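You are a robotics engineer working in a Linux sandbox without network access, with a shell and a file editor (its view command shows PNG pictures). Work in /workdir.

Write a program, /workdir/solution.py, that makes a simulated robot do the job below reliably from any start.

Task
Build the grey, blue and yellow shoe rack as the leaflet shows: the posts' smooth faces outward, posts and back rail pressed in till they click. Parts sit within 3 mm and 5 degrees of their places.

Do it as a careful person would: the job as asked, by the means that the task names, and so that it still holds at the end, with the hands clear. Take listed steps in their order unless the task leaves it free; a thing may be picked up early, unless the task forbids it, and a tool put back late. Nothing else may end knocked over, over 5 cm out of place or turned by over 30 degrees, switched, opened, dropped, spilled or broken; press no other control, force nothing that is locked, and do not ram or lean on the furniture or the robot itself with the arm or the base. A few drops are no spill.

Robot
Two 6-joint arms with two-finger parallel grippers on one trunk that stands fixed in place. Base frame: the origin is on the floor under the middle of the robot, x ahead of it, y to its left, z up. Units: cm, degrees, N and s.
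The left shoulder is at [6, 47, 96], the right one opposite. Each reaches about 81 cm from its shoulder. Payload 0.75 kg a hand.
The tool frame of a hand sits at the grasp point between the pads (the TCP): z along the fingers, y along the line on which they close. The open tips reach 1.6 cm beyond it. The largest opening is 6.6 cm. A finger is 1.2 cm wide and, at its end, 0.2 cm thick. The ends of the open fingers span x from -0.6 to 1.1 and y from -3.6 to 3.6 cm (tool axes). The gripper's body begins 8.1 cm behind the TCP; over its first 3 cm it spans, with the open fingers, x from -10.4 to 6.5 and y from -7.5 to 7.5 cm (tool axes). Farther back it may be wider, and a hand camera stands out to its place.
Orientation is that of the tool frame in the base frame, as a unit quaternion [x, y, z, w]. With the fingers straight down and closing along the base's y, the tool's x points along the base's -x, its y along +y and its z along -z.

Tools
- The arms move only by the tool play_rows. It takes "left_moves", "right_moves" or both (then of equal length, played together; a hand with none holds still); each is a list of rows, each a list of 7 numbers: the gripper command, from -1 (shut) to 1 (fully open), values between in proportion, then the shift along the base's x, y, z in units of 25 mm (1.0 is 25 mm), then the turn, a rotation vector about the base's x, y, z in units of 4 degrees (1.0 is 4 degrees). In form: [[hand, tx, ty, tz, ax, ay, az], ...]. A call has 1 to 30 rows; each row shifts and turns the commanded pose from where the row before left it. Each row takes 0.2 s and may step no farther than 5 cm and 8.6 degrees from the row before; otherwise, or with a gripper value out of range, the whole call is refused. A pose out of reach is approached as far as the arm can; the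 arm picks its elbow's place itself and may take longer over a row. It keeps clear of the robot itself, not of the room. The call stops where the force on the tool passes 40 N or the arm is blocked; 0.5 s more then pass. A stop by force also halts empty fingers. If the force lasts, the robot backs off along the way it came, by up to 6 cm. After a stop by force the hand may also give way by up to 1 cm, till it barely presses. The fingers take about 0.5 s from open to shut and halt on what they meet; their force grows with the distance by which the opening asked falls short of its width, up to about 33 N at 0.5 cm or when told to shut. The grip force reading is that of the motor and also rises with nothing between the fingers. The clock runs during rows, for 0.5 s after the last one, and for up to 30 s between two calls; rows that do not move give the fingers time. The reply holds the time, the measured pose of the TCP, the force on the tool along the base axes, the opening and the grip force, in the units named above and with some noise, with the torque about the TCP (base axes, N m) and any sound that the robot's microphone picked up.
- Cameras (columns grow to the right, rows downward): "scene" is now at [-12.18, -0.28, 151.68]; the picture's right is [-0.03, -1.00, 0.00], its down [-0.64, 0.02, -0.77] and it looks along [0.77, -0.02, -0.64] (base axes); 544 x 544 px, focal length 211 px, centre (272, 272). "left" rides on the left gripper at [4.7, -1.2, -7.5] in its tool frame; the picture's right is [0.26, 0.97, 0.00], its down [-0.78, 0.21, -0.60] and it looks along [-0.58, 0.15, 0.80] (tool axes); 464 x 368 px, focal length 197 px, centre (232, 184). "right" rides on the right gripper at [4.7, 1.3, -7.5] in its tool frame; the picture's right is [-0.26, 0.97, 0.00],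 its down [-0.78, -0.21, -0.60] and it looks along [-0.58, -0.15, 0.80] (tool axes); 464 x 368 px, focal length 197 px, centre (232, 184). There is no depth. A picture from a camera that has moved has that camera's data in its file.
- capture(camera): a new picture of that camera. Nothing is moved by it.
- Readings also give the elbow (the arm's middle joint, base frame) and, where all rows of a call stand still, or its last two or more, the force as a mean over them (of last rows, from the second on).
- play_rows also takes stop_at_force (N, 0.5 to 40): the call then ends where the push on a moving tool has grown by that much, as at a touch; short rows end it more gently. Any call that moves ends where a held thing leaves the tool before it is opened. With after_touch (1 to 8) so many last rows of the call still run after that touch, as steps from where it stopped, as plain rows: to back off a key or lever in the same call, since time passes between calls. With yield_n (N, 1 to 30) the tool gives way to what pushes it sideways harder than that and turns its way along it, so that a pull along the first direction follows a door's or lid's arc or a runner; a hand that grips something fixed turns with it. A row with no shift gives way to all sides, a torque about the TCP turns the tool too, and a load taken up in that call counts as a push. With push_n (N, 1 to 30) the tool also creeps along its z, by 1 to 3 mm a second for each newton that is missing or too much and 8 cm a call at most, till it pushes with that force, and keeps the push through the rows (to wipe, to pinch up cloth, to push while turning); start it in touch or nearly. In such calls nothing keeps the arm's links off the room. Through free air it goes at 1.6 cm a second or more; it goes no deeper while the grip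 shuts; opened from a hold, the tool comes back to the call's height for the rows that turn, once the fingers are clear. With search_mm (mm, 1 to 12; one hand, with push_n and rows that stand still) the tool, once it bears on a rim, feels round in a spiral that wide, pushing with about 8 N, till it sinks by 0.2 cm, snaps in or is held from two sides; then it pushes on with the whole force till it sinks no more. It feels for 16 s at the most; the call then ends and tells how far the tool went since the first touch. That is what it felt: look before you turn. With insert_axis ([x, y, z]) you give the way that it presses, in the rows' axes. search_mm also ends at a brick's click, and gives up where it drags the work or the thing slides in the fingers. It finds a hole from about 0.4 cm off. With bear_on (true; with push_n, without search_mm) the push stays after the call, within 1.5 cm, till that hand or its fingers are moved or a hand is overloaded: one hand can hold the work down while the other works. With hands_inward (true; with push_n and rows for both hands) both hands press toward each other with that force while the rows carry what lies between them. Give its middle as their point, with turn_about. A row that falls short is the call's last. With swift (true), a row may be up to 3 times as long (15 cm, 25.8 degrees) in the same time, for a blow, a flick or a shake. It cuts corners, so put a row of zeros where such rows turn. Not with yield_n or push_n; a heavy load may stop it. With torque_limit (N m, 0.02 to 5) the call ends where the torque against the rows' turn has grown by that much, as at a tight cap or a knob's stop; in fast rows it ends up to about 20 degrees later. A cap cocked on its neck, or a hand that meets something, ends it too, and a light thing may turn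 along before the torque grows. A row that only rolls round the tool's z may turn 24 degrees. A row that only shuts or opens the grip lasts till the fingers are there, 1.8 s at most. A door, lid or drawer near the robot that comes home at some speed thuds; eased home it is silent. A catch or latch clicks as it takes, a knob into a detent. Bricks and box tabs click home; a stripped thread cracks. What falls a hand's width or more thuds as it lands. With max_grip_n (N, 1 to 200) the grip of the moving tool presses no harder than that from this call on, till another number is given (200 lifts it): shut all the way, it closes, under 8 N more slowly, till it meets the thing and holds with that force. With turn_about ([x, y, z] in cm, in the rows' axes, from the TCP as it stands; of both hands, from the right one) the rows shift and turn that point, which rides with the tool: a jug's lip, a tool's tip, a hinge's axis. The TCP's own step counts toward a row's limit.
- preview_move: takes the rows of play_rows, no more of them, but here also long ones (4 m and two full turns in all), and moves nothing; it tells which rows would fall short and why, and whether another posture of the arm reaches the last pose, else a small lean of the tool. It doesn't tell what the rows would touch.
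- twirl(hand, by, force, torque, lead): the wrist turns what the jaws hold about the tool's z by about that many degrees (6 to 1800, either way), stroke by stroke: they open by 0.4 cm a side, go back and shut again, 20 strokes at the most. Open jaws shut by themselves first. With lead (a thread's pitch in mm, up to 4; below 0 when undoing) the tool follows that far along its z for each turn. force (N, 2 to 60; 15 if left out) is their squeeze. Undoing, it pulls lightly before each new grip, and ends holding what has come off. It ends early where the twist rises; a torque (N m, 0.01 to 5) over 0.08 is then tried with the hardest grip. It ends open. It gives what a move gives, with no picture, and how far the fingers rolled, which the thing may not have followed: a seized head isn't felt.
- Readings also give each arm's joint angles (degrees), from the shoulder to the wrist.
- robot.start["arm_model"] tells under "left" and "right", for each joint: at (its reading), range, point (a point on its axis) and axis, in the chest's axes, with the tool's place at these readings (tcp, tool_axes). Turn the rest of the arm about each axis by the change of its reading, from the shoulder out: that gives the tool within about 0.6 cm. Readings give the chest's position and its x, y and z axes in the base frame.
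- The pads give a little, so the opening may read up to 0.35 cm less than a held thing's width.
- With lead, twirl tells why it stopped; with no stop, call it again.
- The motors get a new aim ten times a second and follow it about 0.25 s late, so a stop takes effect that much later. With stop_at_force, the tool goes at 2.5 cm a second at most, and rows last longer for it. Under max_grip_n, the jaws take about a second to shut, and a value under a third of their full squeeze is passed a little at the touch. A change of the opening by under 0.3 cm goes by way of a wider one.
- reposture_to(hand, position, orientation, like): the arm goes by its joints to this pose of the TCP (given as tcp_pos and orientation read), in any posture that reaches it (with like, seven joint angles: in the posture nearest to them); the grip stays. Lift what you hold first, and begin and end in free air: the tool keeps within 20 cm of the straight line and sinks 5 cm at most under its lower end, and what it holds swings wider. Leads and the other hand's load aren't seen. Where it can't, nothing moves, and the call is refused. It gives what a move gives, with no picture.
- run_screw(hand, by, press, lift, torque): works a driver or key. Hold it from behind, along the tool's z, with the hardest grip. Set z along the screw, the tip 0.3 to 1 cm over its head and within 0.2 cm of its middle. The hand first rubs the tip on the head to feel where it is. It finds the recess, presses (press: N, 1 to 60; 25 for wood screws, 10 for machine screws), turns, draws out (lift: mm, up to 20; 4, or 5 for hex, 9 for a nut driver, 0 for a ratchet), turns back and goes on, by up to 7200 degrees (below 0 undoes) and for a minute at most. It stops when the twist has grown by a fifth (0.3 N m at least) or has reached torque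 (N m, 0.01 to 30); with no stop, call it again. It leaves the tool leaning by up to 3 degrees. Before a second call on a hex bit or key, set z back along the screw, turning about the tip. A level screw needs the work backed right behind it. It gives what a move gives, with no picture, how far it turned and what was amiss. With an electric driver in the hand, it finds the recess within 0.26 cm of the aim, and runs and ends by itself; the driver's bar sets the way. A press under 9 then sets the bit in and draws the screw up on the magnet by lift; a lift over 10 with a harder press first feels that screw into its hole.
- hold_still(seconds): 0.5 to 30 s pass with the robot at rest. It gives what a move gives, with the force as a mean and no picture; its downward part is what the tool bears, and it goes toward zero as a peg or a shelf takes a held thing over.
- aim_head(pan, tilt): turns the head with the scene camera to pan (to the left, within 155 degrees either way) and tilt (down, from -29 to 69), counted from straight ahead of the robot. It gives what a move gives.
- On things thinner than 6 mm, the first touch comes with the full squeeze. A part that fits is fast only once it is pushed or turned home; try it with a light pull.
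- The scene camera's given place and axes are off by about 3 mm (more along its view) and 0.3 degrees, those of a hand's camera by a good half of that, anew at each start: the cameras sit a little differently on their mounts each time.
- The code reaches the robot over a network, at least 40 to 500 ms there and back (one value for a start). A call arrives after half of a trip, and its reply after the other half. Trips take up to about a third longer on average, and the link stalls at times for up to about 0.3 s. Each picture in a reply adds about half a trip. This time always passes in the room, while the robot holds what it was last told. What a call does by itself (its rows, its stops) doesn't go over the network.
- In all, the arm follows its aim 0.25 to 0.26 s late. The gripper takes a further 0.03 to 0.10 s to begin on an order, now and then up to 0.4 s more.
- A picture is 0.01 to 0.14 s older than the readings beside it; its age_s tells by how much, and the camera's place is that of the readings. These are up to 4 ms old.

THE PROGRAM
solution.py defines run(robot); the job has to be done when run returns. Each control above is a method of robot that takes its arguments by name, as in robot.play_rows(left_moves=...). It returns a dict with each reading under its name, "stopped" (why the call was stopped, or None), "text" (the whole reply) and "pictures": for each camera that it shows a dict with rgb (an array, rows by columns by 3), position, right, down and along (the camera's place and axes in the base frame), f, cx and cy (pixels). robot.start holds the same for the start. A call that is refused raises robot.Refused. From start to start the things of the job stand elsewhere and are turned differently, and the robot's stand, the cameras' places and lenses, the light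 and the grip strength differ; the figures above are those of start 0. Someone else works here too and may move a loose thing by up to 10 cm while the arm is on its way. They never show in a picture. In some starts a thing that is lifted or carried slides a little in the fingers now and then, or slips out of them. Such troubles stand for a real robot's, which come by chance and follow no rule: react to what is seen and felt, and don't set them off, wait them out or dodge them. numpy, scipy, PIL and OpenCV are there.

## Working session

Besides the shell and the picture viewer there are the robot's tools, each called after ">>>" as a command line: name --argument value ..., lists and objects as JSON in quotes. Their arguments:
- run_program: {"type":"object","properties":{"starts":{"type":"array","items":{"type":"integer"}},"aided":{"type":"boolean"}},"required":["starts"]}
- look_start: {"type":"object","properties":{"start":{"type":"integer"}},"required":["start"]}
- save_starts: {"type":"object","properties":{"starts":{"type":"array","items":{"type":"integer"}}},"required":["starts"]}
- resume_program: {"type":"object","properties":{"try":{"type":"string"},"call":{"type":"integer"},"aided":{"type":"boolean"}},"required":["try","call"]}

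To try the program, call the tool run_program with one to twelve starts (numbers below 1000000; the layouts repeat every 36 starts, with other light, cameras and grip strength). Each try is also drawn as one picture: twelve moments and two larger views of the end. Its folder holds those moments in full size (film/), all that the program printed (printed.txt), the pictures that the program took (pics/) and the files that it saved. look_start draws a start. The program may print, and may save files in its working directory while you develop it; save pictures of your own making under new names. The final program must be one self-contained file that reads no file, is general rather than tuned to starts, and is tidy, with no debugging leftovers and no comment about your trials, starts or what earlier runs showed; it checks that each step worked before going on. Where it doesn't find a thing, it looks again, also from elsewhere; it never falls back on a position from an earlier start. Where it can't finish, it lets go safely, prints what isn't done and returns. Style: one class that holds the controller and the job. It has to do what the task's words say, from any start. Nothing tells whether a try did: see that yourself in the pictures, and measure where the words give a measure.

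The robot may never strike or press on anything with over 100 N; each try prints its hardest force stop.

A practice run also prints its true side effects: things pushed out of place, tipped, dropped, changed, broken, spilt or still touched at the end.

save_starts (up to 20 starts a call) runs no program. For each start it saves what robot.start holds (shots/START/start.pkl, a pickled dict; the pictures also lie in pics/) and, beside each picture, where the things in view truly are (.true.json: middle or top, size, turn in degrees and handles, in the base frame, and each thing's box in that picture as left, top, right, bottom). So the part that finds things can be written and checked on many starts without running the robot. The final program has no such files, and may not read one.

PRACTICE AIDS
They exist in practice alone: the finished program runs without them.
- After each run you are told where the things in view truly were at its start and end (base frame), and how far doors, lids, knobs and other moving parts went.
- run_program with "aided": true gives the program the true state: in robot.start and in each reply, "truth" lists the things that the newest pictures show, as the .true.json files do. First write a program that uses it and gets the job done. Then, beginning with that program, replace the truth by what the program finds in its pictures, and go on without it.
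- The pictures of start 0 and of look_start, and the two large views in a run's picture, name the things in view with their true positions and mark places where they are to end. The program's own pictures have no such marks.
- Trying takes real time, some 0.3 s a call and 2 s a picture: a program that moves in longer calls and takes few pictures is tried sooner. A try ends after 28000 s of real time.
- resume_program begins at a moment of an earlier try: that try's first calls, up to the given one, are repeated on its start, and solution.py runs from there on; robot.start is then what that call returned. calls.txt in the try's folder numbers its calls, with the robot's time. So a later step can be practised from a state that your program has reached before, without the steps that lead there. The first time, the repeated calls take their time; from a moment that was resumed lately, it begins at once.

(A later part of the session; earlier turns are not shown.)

>>> run_program --starts '[1121,1122,1123,1124,1125,1126,1127,1128,1129,1130]' --aided false

```text
start 1121: the program ran to its end; ended at 3287 s after 1063 calls; force stops 0; side effects: none; picture: runs/056_start1121/film.png
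truly, at the start (base frame, cm): grey rack shelf middle [45.5, 4.9, 75.7], turned -85.0 degrees; grey corner post middle [33.9, -17.4, 83.1], turned -90.0 degrees; grey corner post middle [33.9, -26.4, 83.1], turned -90.0 degrees; grey side post middle [35.0, 24.4, 83.1], turned -90.0 degrees; grey side post middle [35.0, 33.4, 83.1], turned -90.0 degrees; blue rack shelf middle [41.5, 43.5, 88.0], turned 0.0 degrees; blue corner post middle [44.9, -17.4, 83.1], turned -90.0 degrees; blue corner post middle [43.9, -33.3, 82.9], turned -128.0 degrees; blue side post middle [46.0, 24.4, 83.1], turned -90.0 degrees; blue side post middle [46.0, 33.4, 83.1], turned -90.0 degrees; yellow rack shelf middle [41.5, -37.5, 88.0], turned 0.0 degrees; yellow back rail middle [61.7, -30.2, 76.7], turned 89.0 degrees; rack parts board middle [45.5, 3.0, 76.9], turned -90.0 degrees; green football shirt middle [39.6, 59.7, 77.0], its own corners (two of the hem, then the upper outer ends) [[36.1, 60.8, 74.1], [37.1, 66.6, 74.2], [35.2, 62.9, 76.3], [43.1, 59.7, 74.1]], the middle of its top edge [43.0, 66.0, 74.2], 21% lying open; shoe rack leaflet middle [78.3, 28.9, 87.3], turned -90.0 degrees
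truly, at the end (base frame, cm): grey rack shelf middle [44.2, 4.7, 75.7], turned 95.0 degrees; grey corner post middle [34.4, -6.5, 83.1], turned -174.0 degrees; grey corner post middle [32.6, 14.0, 83.1], turned 97.0 degrees; grey side post middle [50.7, -6.9, 83.1], turned -85.0 degrees; blue rack shelf middle [44.3, 4.8, 90.5], turned 95.0 degrees; blue corner post middle [34.4, -6.4, 97.9], turned -175.0 degrees; blue corner post middle [43.5, 8.4, 91.6], turned -142.0 degrees; blue side post middle [46.0, 24.4, 83.1], turned -90.0 degrees; blue side post middle [46.0, 33.4, 83.1], turned -90.0 degrees; yellow rack shelf middle [41.5, -37.5, 88.0], turned 0.0 degrees; yellow back rail middle [61.7, -30.2, 76.7], turned 89.0 degrees
Trying again, since the grey corner post 2 has shifted in the fingers.
Trying again, since the left hand has missed the grey corner post 2.
Trying again, since the grey corner post 2 has slipped out of the fingers.
Trying again, since the grey corner post 2 has slipped out of the fingers.
Trying again, since the grey side post 2 does not go in.
Trying again, since the blue corner post 2 has slipped out of the fingers.
Trying again, since the blue corner post 2 is not to be found.
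Trying again, since the blue corner post 2 is not to be found.
Trying again, since the blue corner post 2 is not to be found.
Trying again, since the blue corner post 2 is not to be found.
Trying again, since the blue corner post 2 is not to be found.
Trying again, since the blue corner post 2 is not to be found.
Trying again, since the blue corner post 2 is not to be found.
Trying again, since the blue corner post 2 is not to be found.
Not finished, since the blue corner post 2 is not to be found. Not in place: blue corner post 2, blue side post 1, blue side post 2, yellow shelf, yellow rail.

start 1122: the simulator could not run this start; take another

start 1123: the program ran to its end; ended at 1345 s after 565 calls; force stops 0; side effects: none; picture: runs/056_start1123/film.png
truly, at the start (base frame, cm): grey rack shelf middle [46.0, -7.0, 75.7], turned -90.0 degrees; grey corner post middle [62.6, -25.4, 78.0], turned -136.0 degrees; grey corner post middle [33.9, -36.4, 83.1], turned -90.0 degrees; grey side post middle [35.0, 14.4, 83.1], turned -90.0 degrees; grey side post middle [35.0, 23.4, 83.1], turned -90.0 degrees; blue rack shelf middle [41.5, 33.5, 88.0], turned 0.0 degrees; blue corner post middle [44.9, -27.4, 83.1], turned -90.0 degrees; blue corner post middle [44.9, -36.4, 83.1], turned -90.0 degrees; blue side post middle [46.0, 14.4, 83.1], turned -90.0 degrees; blue side post middle [46.0, 23.4, 83.1], turned -90.0 degrees; yellow rack shelf middle [41.5, -47.5, 88.0], turned 0.0 degrees; yellow back rail middle [70.5, -24.7, 77.0], turned 114.0 degrees; rack parts board middle [45.5, -7.0, 76.9], turned -90.0 degrees
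truly, at the end (base frame, cm): grey rack shelf middle [44.5, -4.2, 75.7], turned 93.0 degrees; grey corner post middle [33.2, 5.4, 83.1], turned 93.0 degrees; grey corner post middle [34.4, -15.1, 83.1], turned -177.0 degrees; grey side post middle [49.2, 8.2, 83.1], turned 93.0 degrees; blue rack shelf middle [44.6, -4.2, 90.5], turned 93.0 degrees; blue corner post middle [34.4, -15.1, 97.9], turned -177.0 degrees; blue corner post middle [33.2, 5.4, 97.9], turned 92.0 degrees; blue side post middle [50.6, -16.0, 97.9], turned -87.0 degrees; blue side post middle [49.3, 8.2, 97.9], turned 92.0 degrees; yellow rack shelf middle [44.6, -4.2, 105.3], turned 93.0 degrees; yellow back rail middle [33.5, -4.8, 107.7], turned 93.0 degrees; green football shirt middle [39.6, 49.7, 77.0], its own corners (two of the hem, then the upper outer ends) [[36.1, 50.8, 74.1], [37.1, 56.6, 74.2], [35.2, 52.9, 76.3], [43.1, 49.7, 74.1]], the middle of its top edge [43.0, 56.0, 74.2], 21% lying open
Trying again, since the grey corner post 1 has rolled in the fingers.
The rack is built.

start 1124: the program ran to its end; ended at 432 s after 176 calls; force stops 0; side effects: none; picture: runs/056_start1124/film.png
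truly, at the start (base frame, cm): grey rack shelf middle [46.6, 2.6, 75.7], turned -87.0 degrees; grey corner post middle [39.5, -10.3, 78.5], turned -4.0 degrees; grey corner post middle [36.2, -36.3, 76.9], turned -89.0 degrees; grey side post middle [35.8, 20.8, 83.1], turned -91.0 degrees; grey side post middle [36.0, 29.8, 83.1], turned -91.0 degrees; blue rack shelf middle [42.7, 39.8, 88.0], turned -1.0 degrees; blue corner post middle [46.2, -9.1, 78.5], turned 5.0 degrees; blue corner post middle [44.5, -30.2, 83.1], turned -91.0 degrees; blue side post middle [46.8, 20.5, 83.1], turned -91.0 degrees; blue side post middle [47.0, 29.5, 83.1], turned -91.0 degrees; yellow rack shelf middle [40.8, -41.2, 88.0], turned -1.0 degrees; yellow back rail middle [52.6, -25.7, 77.9], turned 82.0 degrees; rack parts board middle [45.8, -0.8, 76.9], turned -91.0 degrees
truly, at the end (base frame, cm): grey rack shelf middle [47.1, 2.5, 75.7], turned -86.0 degrees; grey corner post middle [42.5, -71.9, 75.9], turned 136.0 degrees; grey corner post middle [36.9, -36.4, 76.9], turned -88.0 degrees; grey side post middle [36.2, 20.7, 83.1], turned -91.0 degrees; grey side post middle [36.3, 29.7, 83.1], turned -91.0 degrees; blue rack shelf middle [42.9, 39.7, 88.0], turned -1.0 degrees; blue corner post middle [36.5, -56.0, 75.9], turned -77.0 degrees; blue corner post middle [45.4, -30.3, 83.1], turned -90.0 degrees; blue side post middle [47.2, 20.5, 83.1], turned -91.0 degrees; blue side post middle [47.3, 29.5, 83.1], turned -91.0 degrees; yellow rack shelf middle [41.4, -41.3, 88.0], turned -1.0 degrees; yellow back rail middle [51.6, -26.3, 78.2], turned 89.0 degrees
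Trying again, since the right hand has missed the yellow rail.
Trying again, since the right hand has missed the yellow rail.
Trying again, since the right hand has missed the yellow rail.
Trying again, since the right hand has missed the yellow rail.
Trying again, since the right hand has missed the yellow rail.
Trying again, since the right hand has missed the yellow rail.
Trying again, since the right hand has missed the yellow rail.
Trying again, since the right hand has missed the yellow rail.
Trying again, since the right hand has missed the yellow rail.
Not finished, since the yellow rail has been moved. Not in place: grey shelf, grey corner post 1, grey corner post 2, blue corner post 1, blue corner post 2, grey side post 1, grey side post 2, blue side post 1, blue side post 2, blue shelf, yellow shelf, yellow rail.

start 1125: the program ran to its end; ended at 1554 s after 646 calls; force stops 0; side effects: none; picture: runs/056_start1125/film.png
truly, at the start (base frame, cm): grey rack shelf middle [40.8, -6.2, 75.7], turned 178.0 degrees; grey corner post middle [35.6, -25.6, 83.1], turned -91.0 degrees; grey corner post middle [35.4, -34.6, 83.1], turned -91.0 degrees; grey side post middle [37.7, 16.1, 83.1], turned -91.0 degrees; grey side post middle [38.0, 25.1, 83.1], turned -91.0 degrees; blue rack shelf middle [44.7, 35.1, 88.0], turned -1.0 degrees; blue corner post middle [48.0, -27.7, 76.4], turned 43.0 degrees; blue corner post middle [35.7, -40.7, 76.8], turned 94.0 degrees; blue side post middle [48.7, 15.8, 83.1], turned -91.0 degrees; blue side post middle [49.0, 24.8, 83.1], turned -91.0 degrees; yellow rack shelf middle [42.6, -45.9, 88.0], turned -1.0 degrees; yellow back rail middle [67.9, -27.3, 76.2], turned -80.0 degrees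; rack parts board middle [47.7, -5.5, 76.9], turned -91.0 degrees; green football shirt middle [39.6, 49.7, 77.0], its own corners (two of the hem, then the upper outer ends) [[36.1, 50.8, 74.1], [37.1, 56.6, 74.2], [35.2, 52.9, 76.3], [43.1, 49.7, 74.1]], the middle of its top edge [43.0, 56.0, 74.2], 21% lying open
truly, at the end (base frame, cm): grey rack shelf middle [47.0, -1.7, 75.7], turned 89.0 degrees; grey corner post middle [36.0, -11.7, 83.1], turned 179.0 degrees; grey corner post middle [36.5, 8.8, 83.1], turned 90.0 degrees; grey side post middle [52.7, 10.3, 83.1], turned 89.0 degrees; grey side post middle [52.2, -13.9, 83.1], turned -92.0 degrees; blue rack shelf middle [47.0, -1.7, 90.5], turned 89.0 degrees; blue corner post middle [36.1, -11.8, 97.9], turned 177.0 degrees; blue corner post middle [36.4, 8.8, 97.9], turned 88.0 degrees; blue side post middle [52.7, 10.3, 97.9], turned 89.0 degrees; blue side post middle [52.2, -14.0, 97.9], turned -91.0 degrees; yellow rack shelf middle [47.1, -1.8, 105.3], turned 89.0 degrees; yellow back rail middle [35.9, -1.5, 107.7], turned 89.0 degrees; green football shirt middle [39.6, 49.7, 77.0], its own corners (two of the hem, then the upper outer ends) [[36.1, 50.8, 74.1], [37.1, 56.6, 74.2], [35.2, 52.9, 76.3], [43.1, 49.7, 74.1]], the middle of its top edge [43.0, 56.0, 74.2], 21% lying open
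Trying again, since the blue corner post 1 has slipped out of the fingers.
The rack is built.

start 1126: the program ran to its end; ended at 1619 s after 666 calls; force stops 1, the hardest at 40 N; side effects: none; picture: runs/056_start1126/film.png
truly, at the start (base frame, cm): grey rack shelf middle [51.6, -2.8, 75.7], turned 91.0 degrees; grey corner post middle [46.9, -18.3, 78.1], turned 18.0 degrees; grey corner post middle [45.8, -37.4, 78.5], turned -33.0 degrees; grey side post middle [40.0, 14.4, 83.1], turned -90.0 degrees; grey side post middle [40.0, 23.4, 83.1], turned -90.0 degrees; blue rack shelf middle [46.5, 33.5, 88.0], turned 0.0 degrees; blue corner post middle [34.3, -22.9, 76.8], turned -50.0 degrees; blue corner post middle [50.0, -36.5, 83.1], turned -90.0 degrees; blue side post middle [51.0, 14.4, 83.1], turned -90.0 degrees; blue side post middle [51.0, 23.4, 83.1], turned -90.0 degrees; yellow rack shelf middle [46.5, -47.5, 88.0], turned 0.0 degrees; yellow back rail middle [74.3, -25.1, 77.0], turned 82.0 degrees; rack parts board middle [50.5, -7.0, 76.9], turned -90.0 degrees; green football shirt middle [44.6, 49.7, 77.0], its own corners (two of the hem, then the upper outer ends) [[41.1, 50.8, 74.1], [42.1, 56.6, 74.2], [40.2, 52.9, 76.3], [48.1, 49.7, 74.1]], the middle of its top edge [48.0, 56.0, 74.2], 21% lying open
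truly, at the end (base frame, cm): grey rack shelf middle [51.3, -4.0, 75.7], turned 91.0 degrees; grey corner post middle [40.3, 6.1, 83.1], turned 91.0 degrees; grey corner post middle [40.7, -14.5, 83.1], turned -178.0 degrees; grey side post middle [56.4, 8.3, 83.1], turned 92.0 degrees; grey side post middle [56.9, -16.0, 83.1], turned -89.0 degrees; blue rack shelf middle [51.3, -4.0, 90.5], turned 91.0 degrees; blue corner post middle [40.7, -14.5, 97.9], turned -179.0 degrees; blue corner post middle [40.3, 6.0, 97.9], turned 91.0 degrees; blue side post middle [57.0, -16.0, 97.9], turned -88.0 degrees; blue side post middle [56.4, 8.2, 97.9], turned 91.0 degrees; yellow rack shelf middle [51.4, -4.0, 105.3], turned 91.0 degrees; yellow back rail middle [40.2, -4.3, 107.7], turned 91.0 degrees; green football shirt middle [44.6, 49.7, 77.0], its own corners (two of the hem, then the upper outer ends) [[41.1, 50.8, 74.1], [42.1, 56.6, 74.2], [40.2, 52.9, 76.3], [48.1, 49.7, 74.1]], the middle of its top edge [48.0, 56.0, 74.2], 21% lying open
Trying again, since the right hand has missed the grey corner post 2.
Trying again, since the right hand has missed the yellow rail.
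Trying again, since the yellow rail has been moved.
The rack is built.

start 1127: the program ran to its end; ended at 1480 s after 573 calls; force stops 0; side effects: none; picture: runs/056_start1127/film.png
truly, at the start (base frame, cm): grey rack shelf middle [57.9, 15.5, 75.7], turned -177.0 degrees; grey corner post middle [42.6, 3.0, 75.1], turned -170.0 degrees; grey corner post middle [43.9, -26.2, 82.9], turned -126.0 degrees; grey side post middle [40.4, 31.2, 83.1], turned -90.0 degrees; grey side post middle [40.3, 40.2, 83.1], turned -90.0 degrees; blue rack shelf middle [46.7, 50.4, 88.0], turned 0.0 degrees; blue corner post middle [50.6, -10.5, 83.1], turned -90.0 degrees; blue corner post middle [50.6, -19.5, 83.1], turned -90.0 degrees; blue side post middle [51.4, 31.3, 83.1], turned -90.0 degrees; blue side post middle [51.3, 40.3, 83.1], turned -90.0 degrees; yellow rack shelf middle [47.3, -30.6, 88.0], turned 0.0 degrees; yellow back rail middle [72.2, -21.5, 76.2], turned -100.0 degrees; rack parts board middle [51.0, 9.9, 76.9], turned -90.0 degrees; green football shirt middle [44.6, 64.7, 77.0], its own corners (two of the hem, then the upper outer ends) [[41.1, 65.8, 74.1], [42.1, 71.6, 74.2], [40.2, 67.9, 76.3], [48.1, 64.7, 74.1]], the middle of its top edge [48.0, 71.0, 74.2], 21% lying open
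truly, at the end (base frame, cm): grey rack shelf middle [49.3, 7.6, 75.7], turned 96.0 degrees; grey corner post middle [37.5, 16.7, 83.1], turned 95.0 degrees; grey corner post middle [39.6, -3.8, 83.1], turned -173.0 degrees; grey side post middle [53.4, 20.2, 83.1], turned 96.0 degrees; blue rack shelf middle [49.4, 7.6, 90.5], turned 96.0 degrees; blue corner post middle [39.7, -3.8, 97.9], turned -176.0 degrees; blue corner post middle [37.5, 16.6, 97.9], turned 95.0 degrees; blue side post middle [53.5, 20.2, 97.9], turned 96.0 degrees; blue side post middle [56.0, -3.9, 97.9], turned -84.0 degrees; yellow rack shelf middle [49.4, 7.6, 105.3], turned 96.0 degrees; yellow back rail middle [38.3, 6.4, 107.7], turned 96.0 degrees
Trying again, since the right hand has missed the grey corner post 2.
The rack is built.

start 1128: the program ran to its end; ended at 1352 s after 562 calls; force stops 0; side effects: none; picture: runs/056_start1128/film.png
truly, at the start (base frame, cm): grey rack shelf middle [47.8, 3.9, 75.7], turned -173.0 degrees; grey corner post middle [37.7, -16.2, 76.9], turned 94.0 degrees; grey corner post middle [36.1, -29.9, 83.1], turned -88.0 degrees; grey side post middle [35.4, 20.9, 83.1], turned -88.0 degrees; grey side post middle [35.1, 29.9, 83.1], turned -88.0 degrees; blue rack shelf middle [41.2, 40.3, 88.0], turned 2.0 degrees; blue corner post middle [47.6, -21.3, 83.3], turned -88.0 degrees; blue corner post middle [45.0, -29.7, 78.5], turned -28.0 degrees; blue side post middle [46.4, 21.3, 83.1], turned -88.0 degrees; blue side post middle [46.1, 30.3, 83.1], turned -88.0 degrees; yellow rack shelf middle [44.0, -40.7, 88.0], turned 2.0 degrees; yellow back rail middle [57.7, -26.2, 77.9], turned -88.0 degrees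; rack parts board middle [46.6, -0.1, 76.9], turned -88.0 degrees; green football shirt middle [39.6, 54.7, 77.0], its own corners (two of the hem, then the upper outer ends) [[36.1, 55.8, 74.1], [37.1, 61.6, 74.2], [35.2, 57.9, 76.3], [43.1, 54.7, 74.1]], the middle of its top edge [42.9, 61.1, 74.2], 21% lying open
truly, at the end (base frame, cm): grey rack shelf middle [45.5, 0.3, 75.7], turned 96.0 degrees; grey corner post middle [33.7, 9.4, 83.1], turned 95.0 degrees; grey corner post middle [35.8, -11.1, 83.1], turned -174.0 degrees; grey side post middle [49.7, 12.9, 83.1], turned 95.0 degrees; blue rack shelf middle [45.6, 0.2, 90.5], turned 96.0 degrees; blue corner post middle [35.8, -11.0, 97.9], turned -173.0 degrees; blue corner post middle [33.8, 9.4, 97.9], turned 97.0 degrees; blue side post middle [52.1, -11.3, 97.9], turned -85.0 degrees; blue side post middle [49.7, 12.8, 97.9], turned 95.0 degrees; yellow rack shelf middle [45.6, 0.2, 105.3], turned 96.0 degrees; yellow back rail middle [34.5, -0.9, 107.7], turned 96.0 degrees; green football shirt middle [39.6, 54.7, 77.0], its own corners (two of the hem, then the upper outer ends) [[36.1, 55.8, 74.1], [37.1, 61.6, 74.2], [35.2, 57.9, 76.3], [43.1, 54.7, 74.1]], the middle of its top edge [42.9, 61.1, 74.2], 21% lying open
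Trying again, since the grey shelf has been moved.
Trying again, since the grey shelf has been moved.
The rack is built.

start 1129: the program ran to its end; ended at 3225 s after 1364 calls; force stops 4, the hardest at 43 N; side effects: none; picture: runs/056_start1129/film.png
truly, at the start (base frame, cm): grey rack shelf middle [39.4, -11.7, 75.7], turned -91.0 degrees; grey corner post middle [32.9, -29.5, 83.1], turned -90.0 degrees; grey corner post middle [32.8, -38.5, 83.1], turned -90.0 degrees; grey side post middle [34.2, 12.3, 83.1], turned -90.0 degrees; grey side post middle [34.3, 21.3, 83.1], turned -90.0 degrees; blue rack shelf middle [40.9, 31.4, 88.0], turned 0.0 degrees; blue corner post middle [43.9, -29.6, 83.1], turned -90.0 degrees; blue corner post middle [43.8, -38.6, 83.1], turned -90.0 degrees; blue side post middle [45.2, 12.2, 83.1], turned -90.0 degrees; blue side post middle [45.3, 21.2, 83.1], turned -90.0 degrees; yellow rack shelf middle [40.3, -49.6, 88.0], turned 0.0 degrees; yellow back rail middle [65.2, -39.3, 75.8], turned -95.0 degrees; rack parts board middle [44.6, -9.1, 76.9], turned -90.0 degrees
truly, at the end (base frame, cm): grey rack shelf middle [51.3, -7.3, 75.7], turned 118.0 degrees; grey corner post middle [46.6, -21.5, 83.1], turned -153.0 degrees; grey corner post middle [36.9, -3.3, 83.1], turned 118.0 degrees; grey side post middle [50.3, 6.0, 83.1], turned 118.0 degrees; blue rack shelf middle [51.2, -7.3, 90.5], turned 118.0 degrees; blue corner post middle [46.6, -21.5, 97.9], turned -153.0 degrees; blue corner post middle [36.8, -3.4, 97.9], turned 116.0 degrees; blue side post middle [61.7, -15.5, 97.9], turned -64.0 degrees; blue side post middle [50.3, 5.9, 97.9], turned 119.0 degrees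; yellow rack shelf middle [51.3, -7.2, 106.6], turned 117.0 degrees; yellow back rail middle [65.2, -39.3, 75.8], turned -95.0 degrees; green football shirt middle [39.6, 44.7, 77.0], its own corners (two of the hem, then the upper outer ends) [[36.1, 45.8, 74.1], [37.1, 51.6, 74.2], [35.2, 47.9, 76.3], [43.1, 44.7, 74.1]], the middle of its top edge [42.9, 51.1, 74.2], 21% lying open
Trying again, since the grey shelf has been moved.
Trying again, since the blue shelf does not drop over the tabs.
Trying again, since the left hand has missed the blue side post 2.
Trying again, since the left hand has missed the blue side post 2.
Trying again, since the yellow shelf does not drop over the tabs.
Trying again, since the yellow shelf does not drop over the tabs.
Trying again, since the yellow shelf does not drop over the tabs.
Trying again, since the yellow shelf does not reach its place in this grip.
Trying again, since the yellow shelf does not drop over the tabs.
Trying again, since the yellow shelf does not drop over the tabs.
Trying again, since the yellow shelf does not drop over the tabs.
Trying again, since the yellow shelf does not drop over the tabs.
Trying again, since the yellow shelf does not drop over the tabs.
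Not finished, since the yellow shelf does not drop over the tabs. Not in place: yellow shelf, yellow rail.

start 1130: the program ran to its end; ended at 1396 s after 539 calls; force stops 0; side effects: none; picture: runs/056_start1130/film.png
truly, at the start (base frame, cm): grey rack shelf middle [42.9, 2.2, 75.7], turned 12.0 degrees; grey corner post middle [36.5, -20.7, 83.1], turned -88.0 degrees; grey corner post middle [36.8, -29.7, 83.1], turned -88.0 degrees; grey side post middle [36.3, 21.1, 83.1], turned -88.0 degrees; grey side post middle [36.0, 30.1, 83.1], turned -88.0 degrees; blue rack shelf middle [42.2, 40.4, 88.0], turned 2.0 degrees; blue corner post middle [47.5, -20.4, 83.1], turned -88.0 degrees; blue corner post middle [47.8, -29.4, 83.1], turned -88.0 degrees; blue side post middle [47.3, 21.4, 83.1], turned -88.0 degrees; blue side post middle [47.0, 30.4, 83.1], turned -88.0 degrees; yellow rack shelf middle [44.7, -40.6, 88.0], turned 2.0 degrees; yellow back rail middle [47.0, -53.3, 77.0], turned -2.0 degrees; rack parts board middle [47.5, 0.0, 76.9], turned -88.0 degrees
truly, at the end (base frame, cm): grey rack shelf middle [46.1, 0.5, 75.7], turned 92.0 degrees; grey corner post middle [35.7, -10.1, 83.1], turned -178.0 degrees; grey corner post middle [35.0, 10.5, 83.1], turned 93.0 degrees; grey side post middle [51.1, 12.8, 83.1], turned 92.0 degrees; blue rack shelf middle [46.2, 0.5, 90.5], turned 92.0 degrees; blue corner post middle [35.8, -10.1, 97.9], turned -179.0 degrees; blue corner post middle [35.1, 10.5, 97.9], turned 91.0 degrees; blue side post middle [52.0, -11.4, 97.9], turned -88.0 degrees; blue side post middle [51.2, 12.8, 97.9], turned 91.0 degrees; yellow rack shelf middle [46.3, 0.5, 105.3],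 turned 92.0 degrees; yellow back rail middle [35.1, 0.2, 107.7], turned 92.0 degrees; green football shirt middle [39.6, 54.7, 77.0], its own corners (two of the hem, then the upper outer ends) [[36.1, 55.8, 74.1], [37.1, 61.6, 74.2], [35.2, 57.9, 76.3], [43.1, 54.7, 74.1]], the middle of its top edge [42.9, 61.1, 74.2], 21% lying open
Trying again, since the left hand has missed the blue side post 1.
Trying again, since the left hand has missed the yellow shelf.
Trying again, since the yellow rail has shifted in the fingers.
The rack is built.
```

```bash
cd /workdir; cmp solution.py dev/keep_final_056.py && echo same; python3 -m py_compile solution.py && echo compiles; wc -l solution.py; grep -nE "open\(|pickle|np\.load|truth|imwrite|\.save\(" solution.py; ls -d runs/056_*; cat /tmp/chk2.py | head -80
```

```text
same
compiles
2631 solution.py
runs/056_start1121
runs/056_start1123
runs/056_start1124
runs/056_start1125
runs/056_start1126
runs/056_start1127
runs/056_start1128
runs/056_start1129
runs/056_start1130
import numpy as np
D={
1109:"gs 46.6 -2.3 75.7 89;gc 35.6 -12.4 83.1 179;gc 36.0 8.1 83.1 89;gp 52.2 9.7 83.1 89;gp 51.8 -14.6 83.1 -92;bs 46.6 -2.3 90.5 89;bc 35.7 -12.4 97.9 179;bc 36.1 8.2 97.9 88;bp 51.8 -14.6 97.9 -91;bp 52.3 9.7 97.9 89;ys 46.7 -2.3 105.3 89;yr 35.6 -2.1 107.7 89",
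1110:"gs 46.4 -6.8 75.7 92;gc 35.9 -17.4 83.1 -178;gc 35.4 3.2 83.1 93;gp 51.5 5.5 83.1 92;bs 46.5 -6.8 90.5 92;bc 35.4 3.2 97.9 91;bc 36.0 -17.4 97.9 -179;bp 52.2 -18.8 97.9 -89;bp 51.5 5.5 97.9 92;ys 46.5 -6.7 105.3 92;yr 35.4 -7.1 107.7 92",
1111:"gs 41.0 -8.5 75.7 85;gc 29.3 -17.8 83.1 174;gc 31.2 2.7 83.1 83;gp 47.5 3.1 83.1 85;gp 45.3 -21.1 83.1 -94;bs 41.1 -8.5 90.5 85;bc 31.3 2.7 97.9 84;bc 29.4 -17.8 97.9 174;bp 45.3 -21.1 97.9 -95;bp 47.6 3.1 97.9 85;ys 41.1 -8.5 105.3 85;yr 30.0 -7.4 107.7 85",
1112:"gs 52.4 -1.1 75.7 96;gc 42.7 -12.5 83.1 -174;gc 40.6 8.0 83.1 98;gp 59.0 -12.6 83.1 -84;gp 56.5 11.5 83.1 96;bs 52.4 -1.2 90.5 96;bc 42.7 -12.6 97.9 -173;bc 40.6 7.9 97.9 95;bp 59.0 -12.7 97.9 -84;bp 56.5 11.4 97.9 96;ys 52.5 -1.2 105.3 96;yr 41.4 -2.4 107.7 96",
1113:"gs 46.2 7.7 75.7 91;gc 35.6 -2.8 83.1 -179;gc 35.2 17.8 83.1 93;gp 51.3 19.9 83.1 92;bs 46.2 7.6 90.5 91;bc 35.7 -2.9 97.9 180;bc 35.2 17.7 97.9 90;bp 51.3 19.9 97.9 92;bp 51.9 -4.4 97.9 -89;ys 46.3 7.6 105.3 91;yr 35.1 7.3 107.7 92",
1114:"gs 42.2 4.5 75.7 93;gc 31.9 -6.2 83.1 -176;gc 31.0 14.3 83.1 94;gp 48.2 -7.3 83.1 -88;gp 47.1 16.9 83.1 93;bs 42.2 4.5 90.5 93;bc 32.0 -6.3 97.9 -177;bc 31.0 14.3 97.9 96;bp 47.0 16.9 97.9 93;bp 48.2 -7.3 97.9 -87;ys 42.3 4.5 105.3 93;yr 31.2 4.0 107.7 93",
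1115:"gs 52.0 -0.4 75.7 94;gc 42.0 -11.4 83.1 -175;gc 40.5 9.1 83.1 94;gp 58.3 -12.1 83.1 -87;gp 56.6 12.0 83.1 94;bs 52.0 -0.5 90.5 94;bc 42.0 -11.5 97.9 -176;bc 40.5 9.0 97.9 93;bp 58.3 -12.2 97.9 -86;bp 56.5 12.0 97.9 94;ys 52.1 -0.5 105.3 94;yr 41.0 -1.3 107.7 94",
1117:"gs 50.6 2.9 75.7 106;gc 42.9 -9.9 83.1 -164;gc 37.5 10.0 83.1 107;gp 52.5 16.0 83.1 105;bs 50.6 2.8 90.5 105;bc 43.0 -10.0 97.9 -165;bc 37.5 9.9 97.9 105;bp 52.6 16.0 97.9 105;bp 59.1 -7.4 97.9 -75;ys 50.7 2.8 105.3 105;yr 39.9 -0.1 107.7 106",
1118:"gs 49.4 -2.0 75.7 87;gc 38.0 -11.6 83.1 177;gc 39.2 8.9 83.1 86;gp 55.5 9.8 83.1 87;bs 49.4 -2.0 90.5 87;bc 38.0 -11.5 97.9 179;bc 39.3 9.0 97.9 90;bp 55.5 9.8 97.9 86;bp 54.1 -14.4 97.9 -94;ys 49.5 -2.0 105.3 87;yr 38.3 -1.3 107.7 86",
1119:"gs 45.3 -9.4 75.7 87;gc 33.9 -19.1 83.1 177;gc 35.1 1.5 83.1 88;gp 50.0 -21.9 83.1 -94;gp 51.3 2.4 83.1 87;bs 45.3 -9.4 90.5 87;bc 34.0 -19.1 97.9 177;bc 35.1 1.5 97.9 87;bp 51.4 2.4 97.9 87;bp 50.0 -21.8 97.9 -95;ys 45.3 -9.4 105.3 87;yr 34.2 -8.8 107.7 86",
1120:"gs 48.4 2.7 75.7 87;gc 38.1 13.6 83.1 86;gc 37.1 -7.0 83.1 176;gp 54.4 14.5 83.1 87;gp 53.1 -9.7 83.1 -94;bs 48.4 2.8 90.5 87;bc 38.3 13.7 97.9 89;bc 37.0 -6.9 97.9 178;bp 54.5 14.6 97.9 87;bp 53.1 -9.7 97.9 -93;ys 48.5 2.8 105.3 87;yr 37.3 3.4 107.7 87"}
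wrap=lambda a:(a+180)%360-180
for s,t in D.items():
    P=[(w[0],np.array(w[1:4],float),float(w[4])) for w in map(str.split,t.split(';'))]
    c,psi=P[0][1:]; best=None
    for d in np.linspace(-.5,.5,11):   # the turn is told to a whole degree
        a=np.radians(psi+d); R=np.array([[np.cos(a),-np.sin(a),0],[np.sin(a),np.cos(a),0],[0,0,1]]); out=[]
        for n,p,y in P[1:]:
            q=R.T@(p-c); lv={'g':0,'b':14.83,'y':29.66}[n[0]]; sg=np.sign(q[0])
            want,wy={'s':((0,0,lv),0),'c':((10.28*sg,10.78,lv+7.35),0 if sg>0 else 90),'p':((12.14*sg,-5.51,lv+7.35),0 if sg>0 else 180),'r':((0,11.08,lv+2.35),0)}[n[1]]
            out.append((np.linalg.norm(q-want),abs(wrap(y-psi-wy)),n))
        if best is None or max(out)<max(best): best=out
    print(s,len(P),'parts told; worst %.2f cm (%s), %.0f deg'%(max(best)[0],max(best)[2],max(o[1] for o in best)))
```

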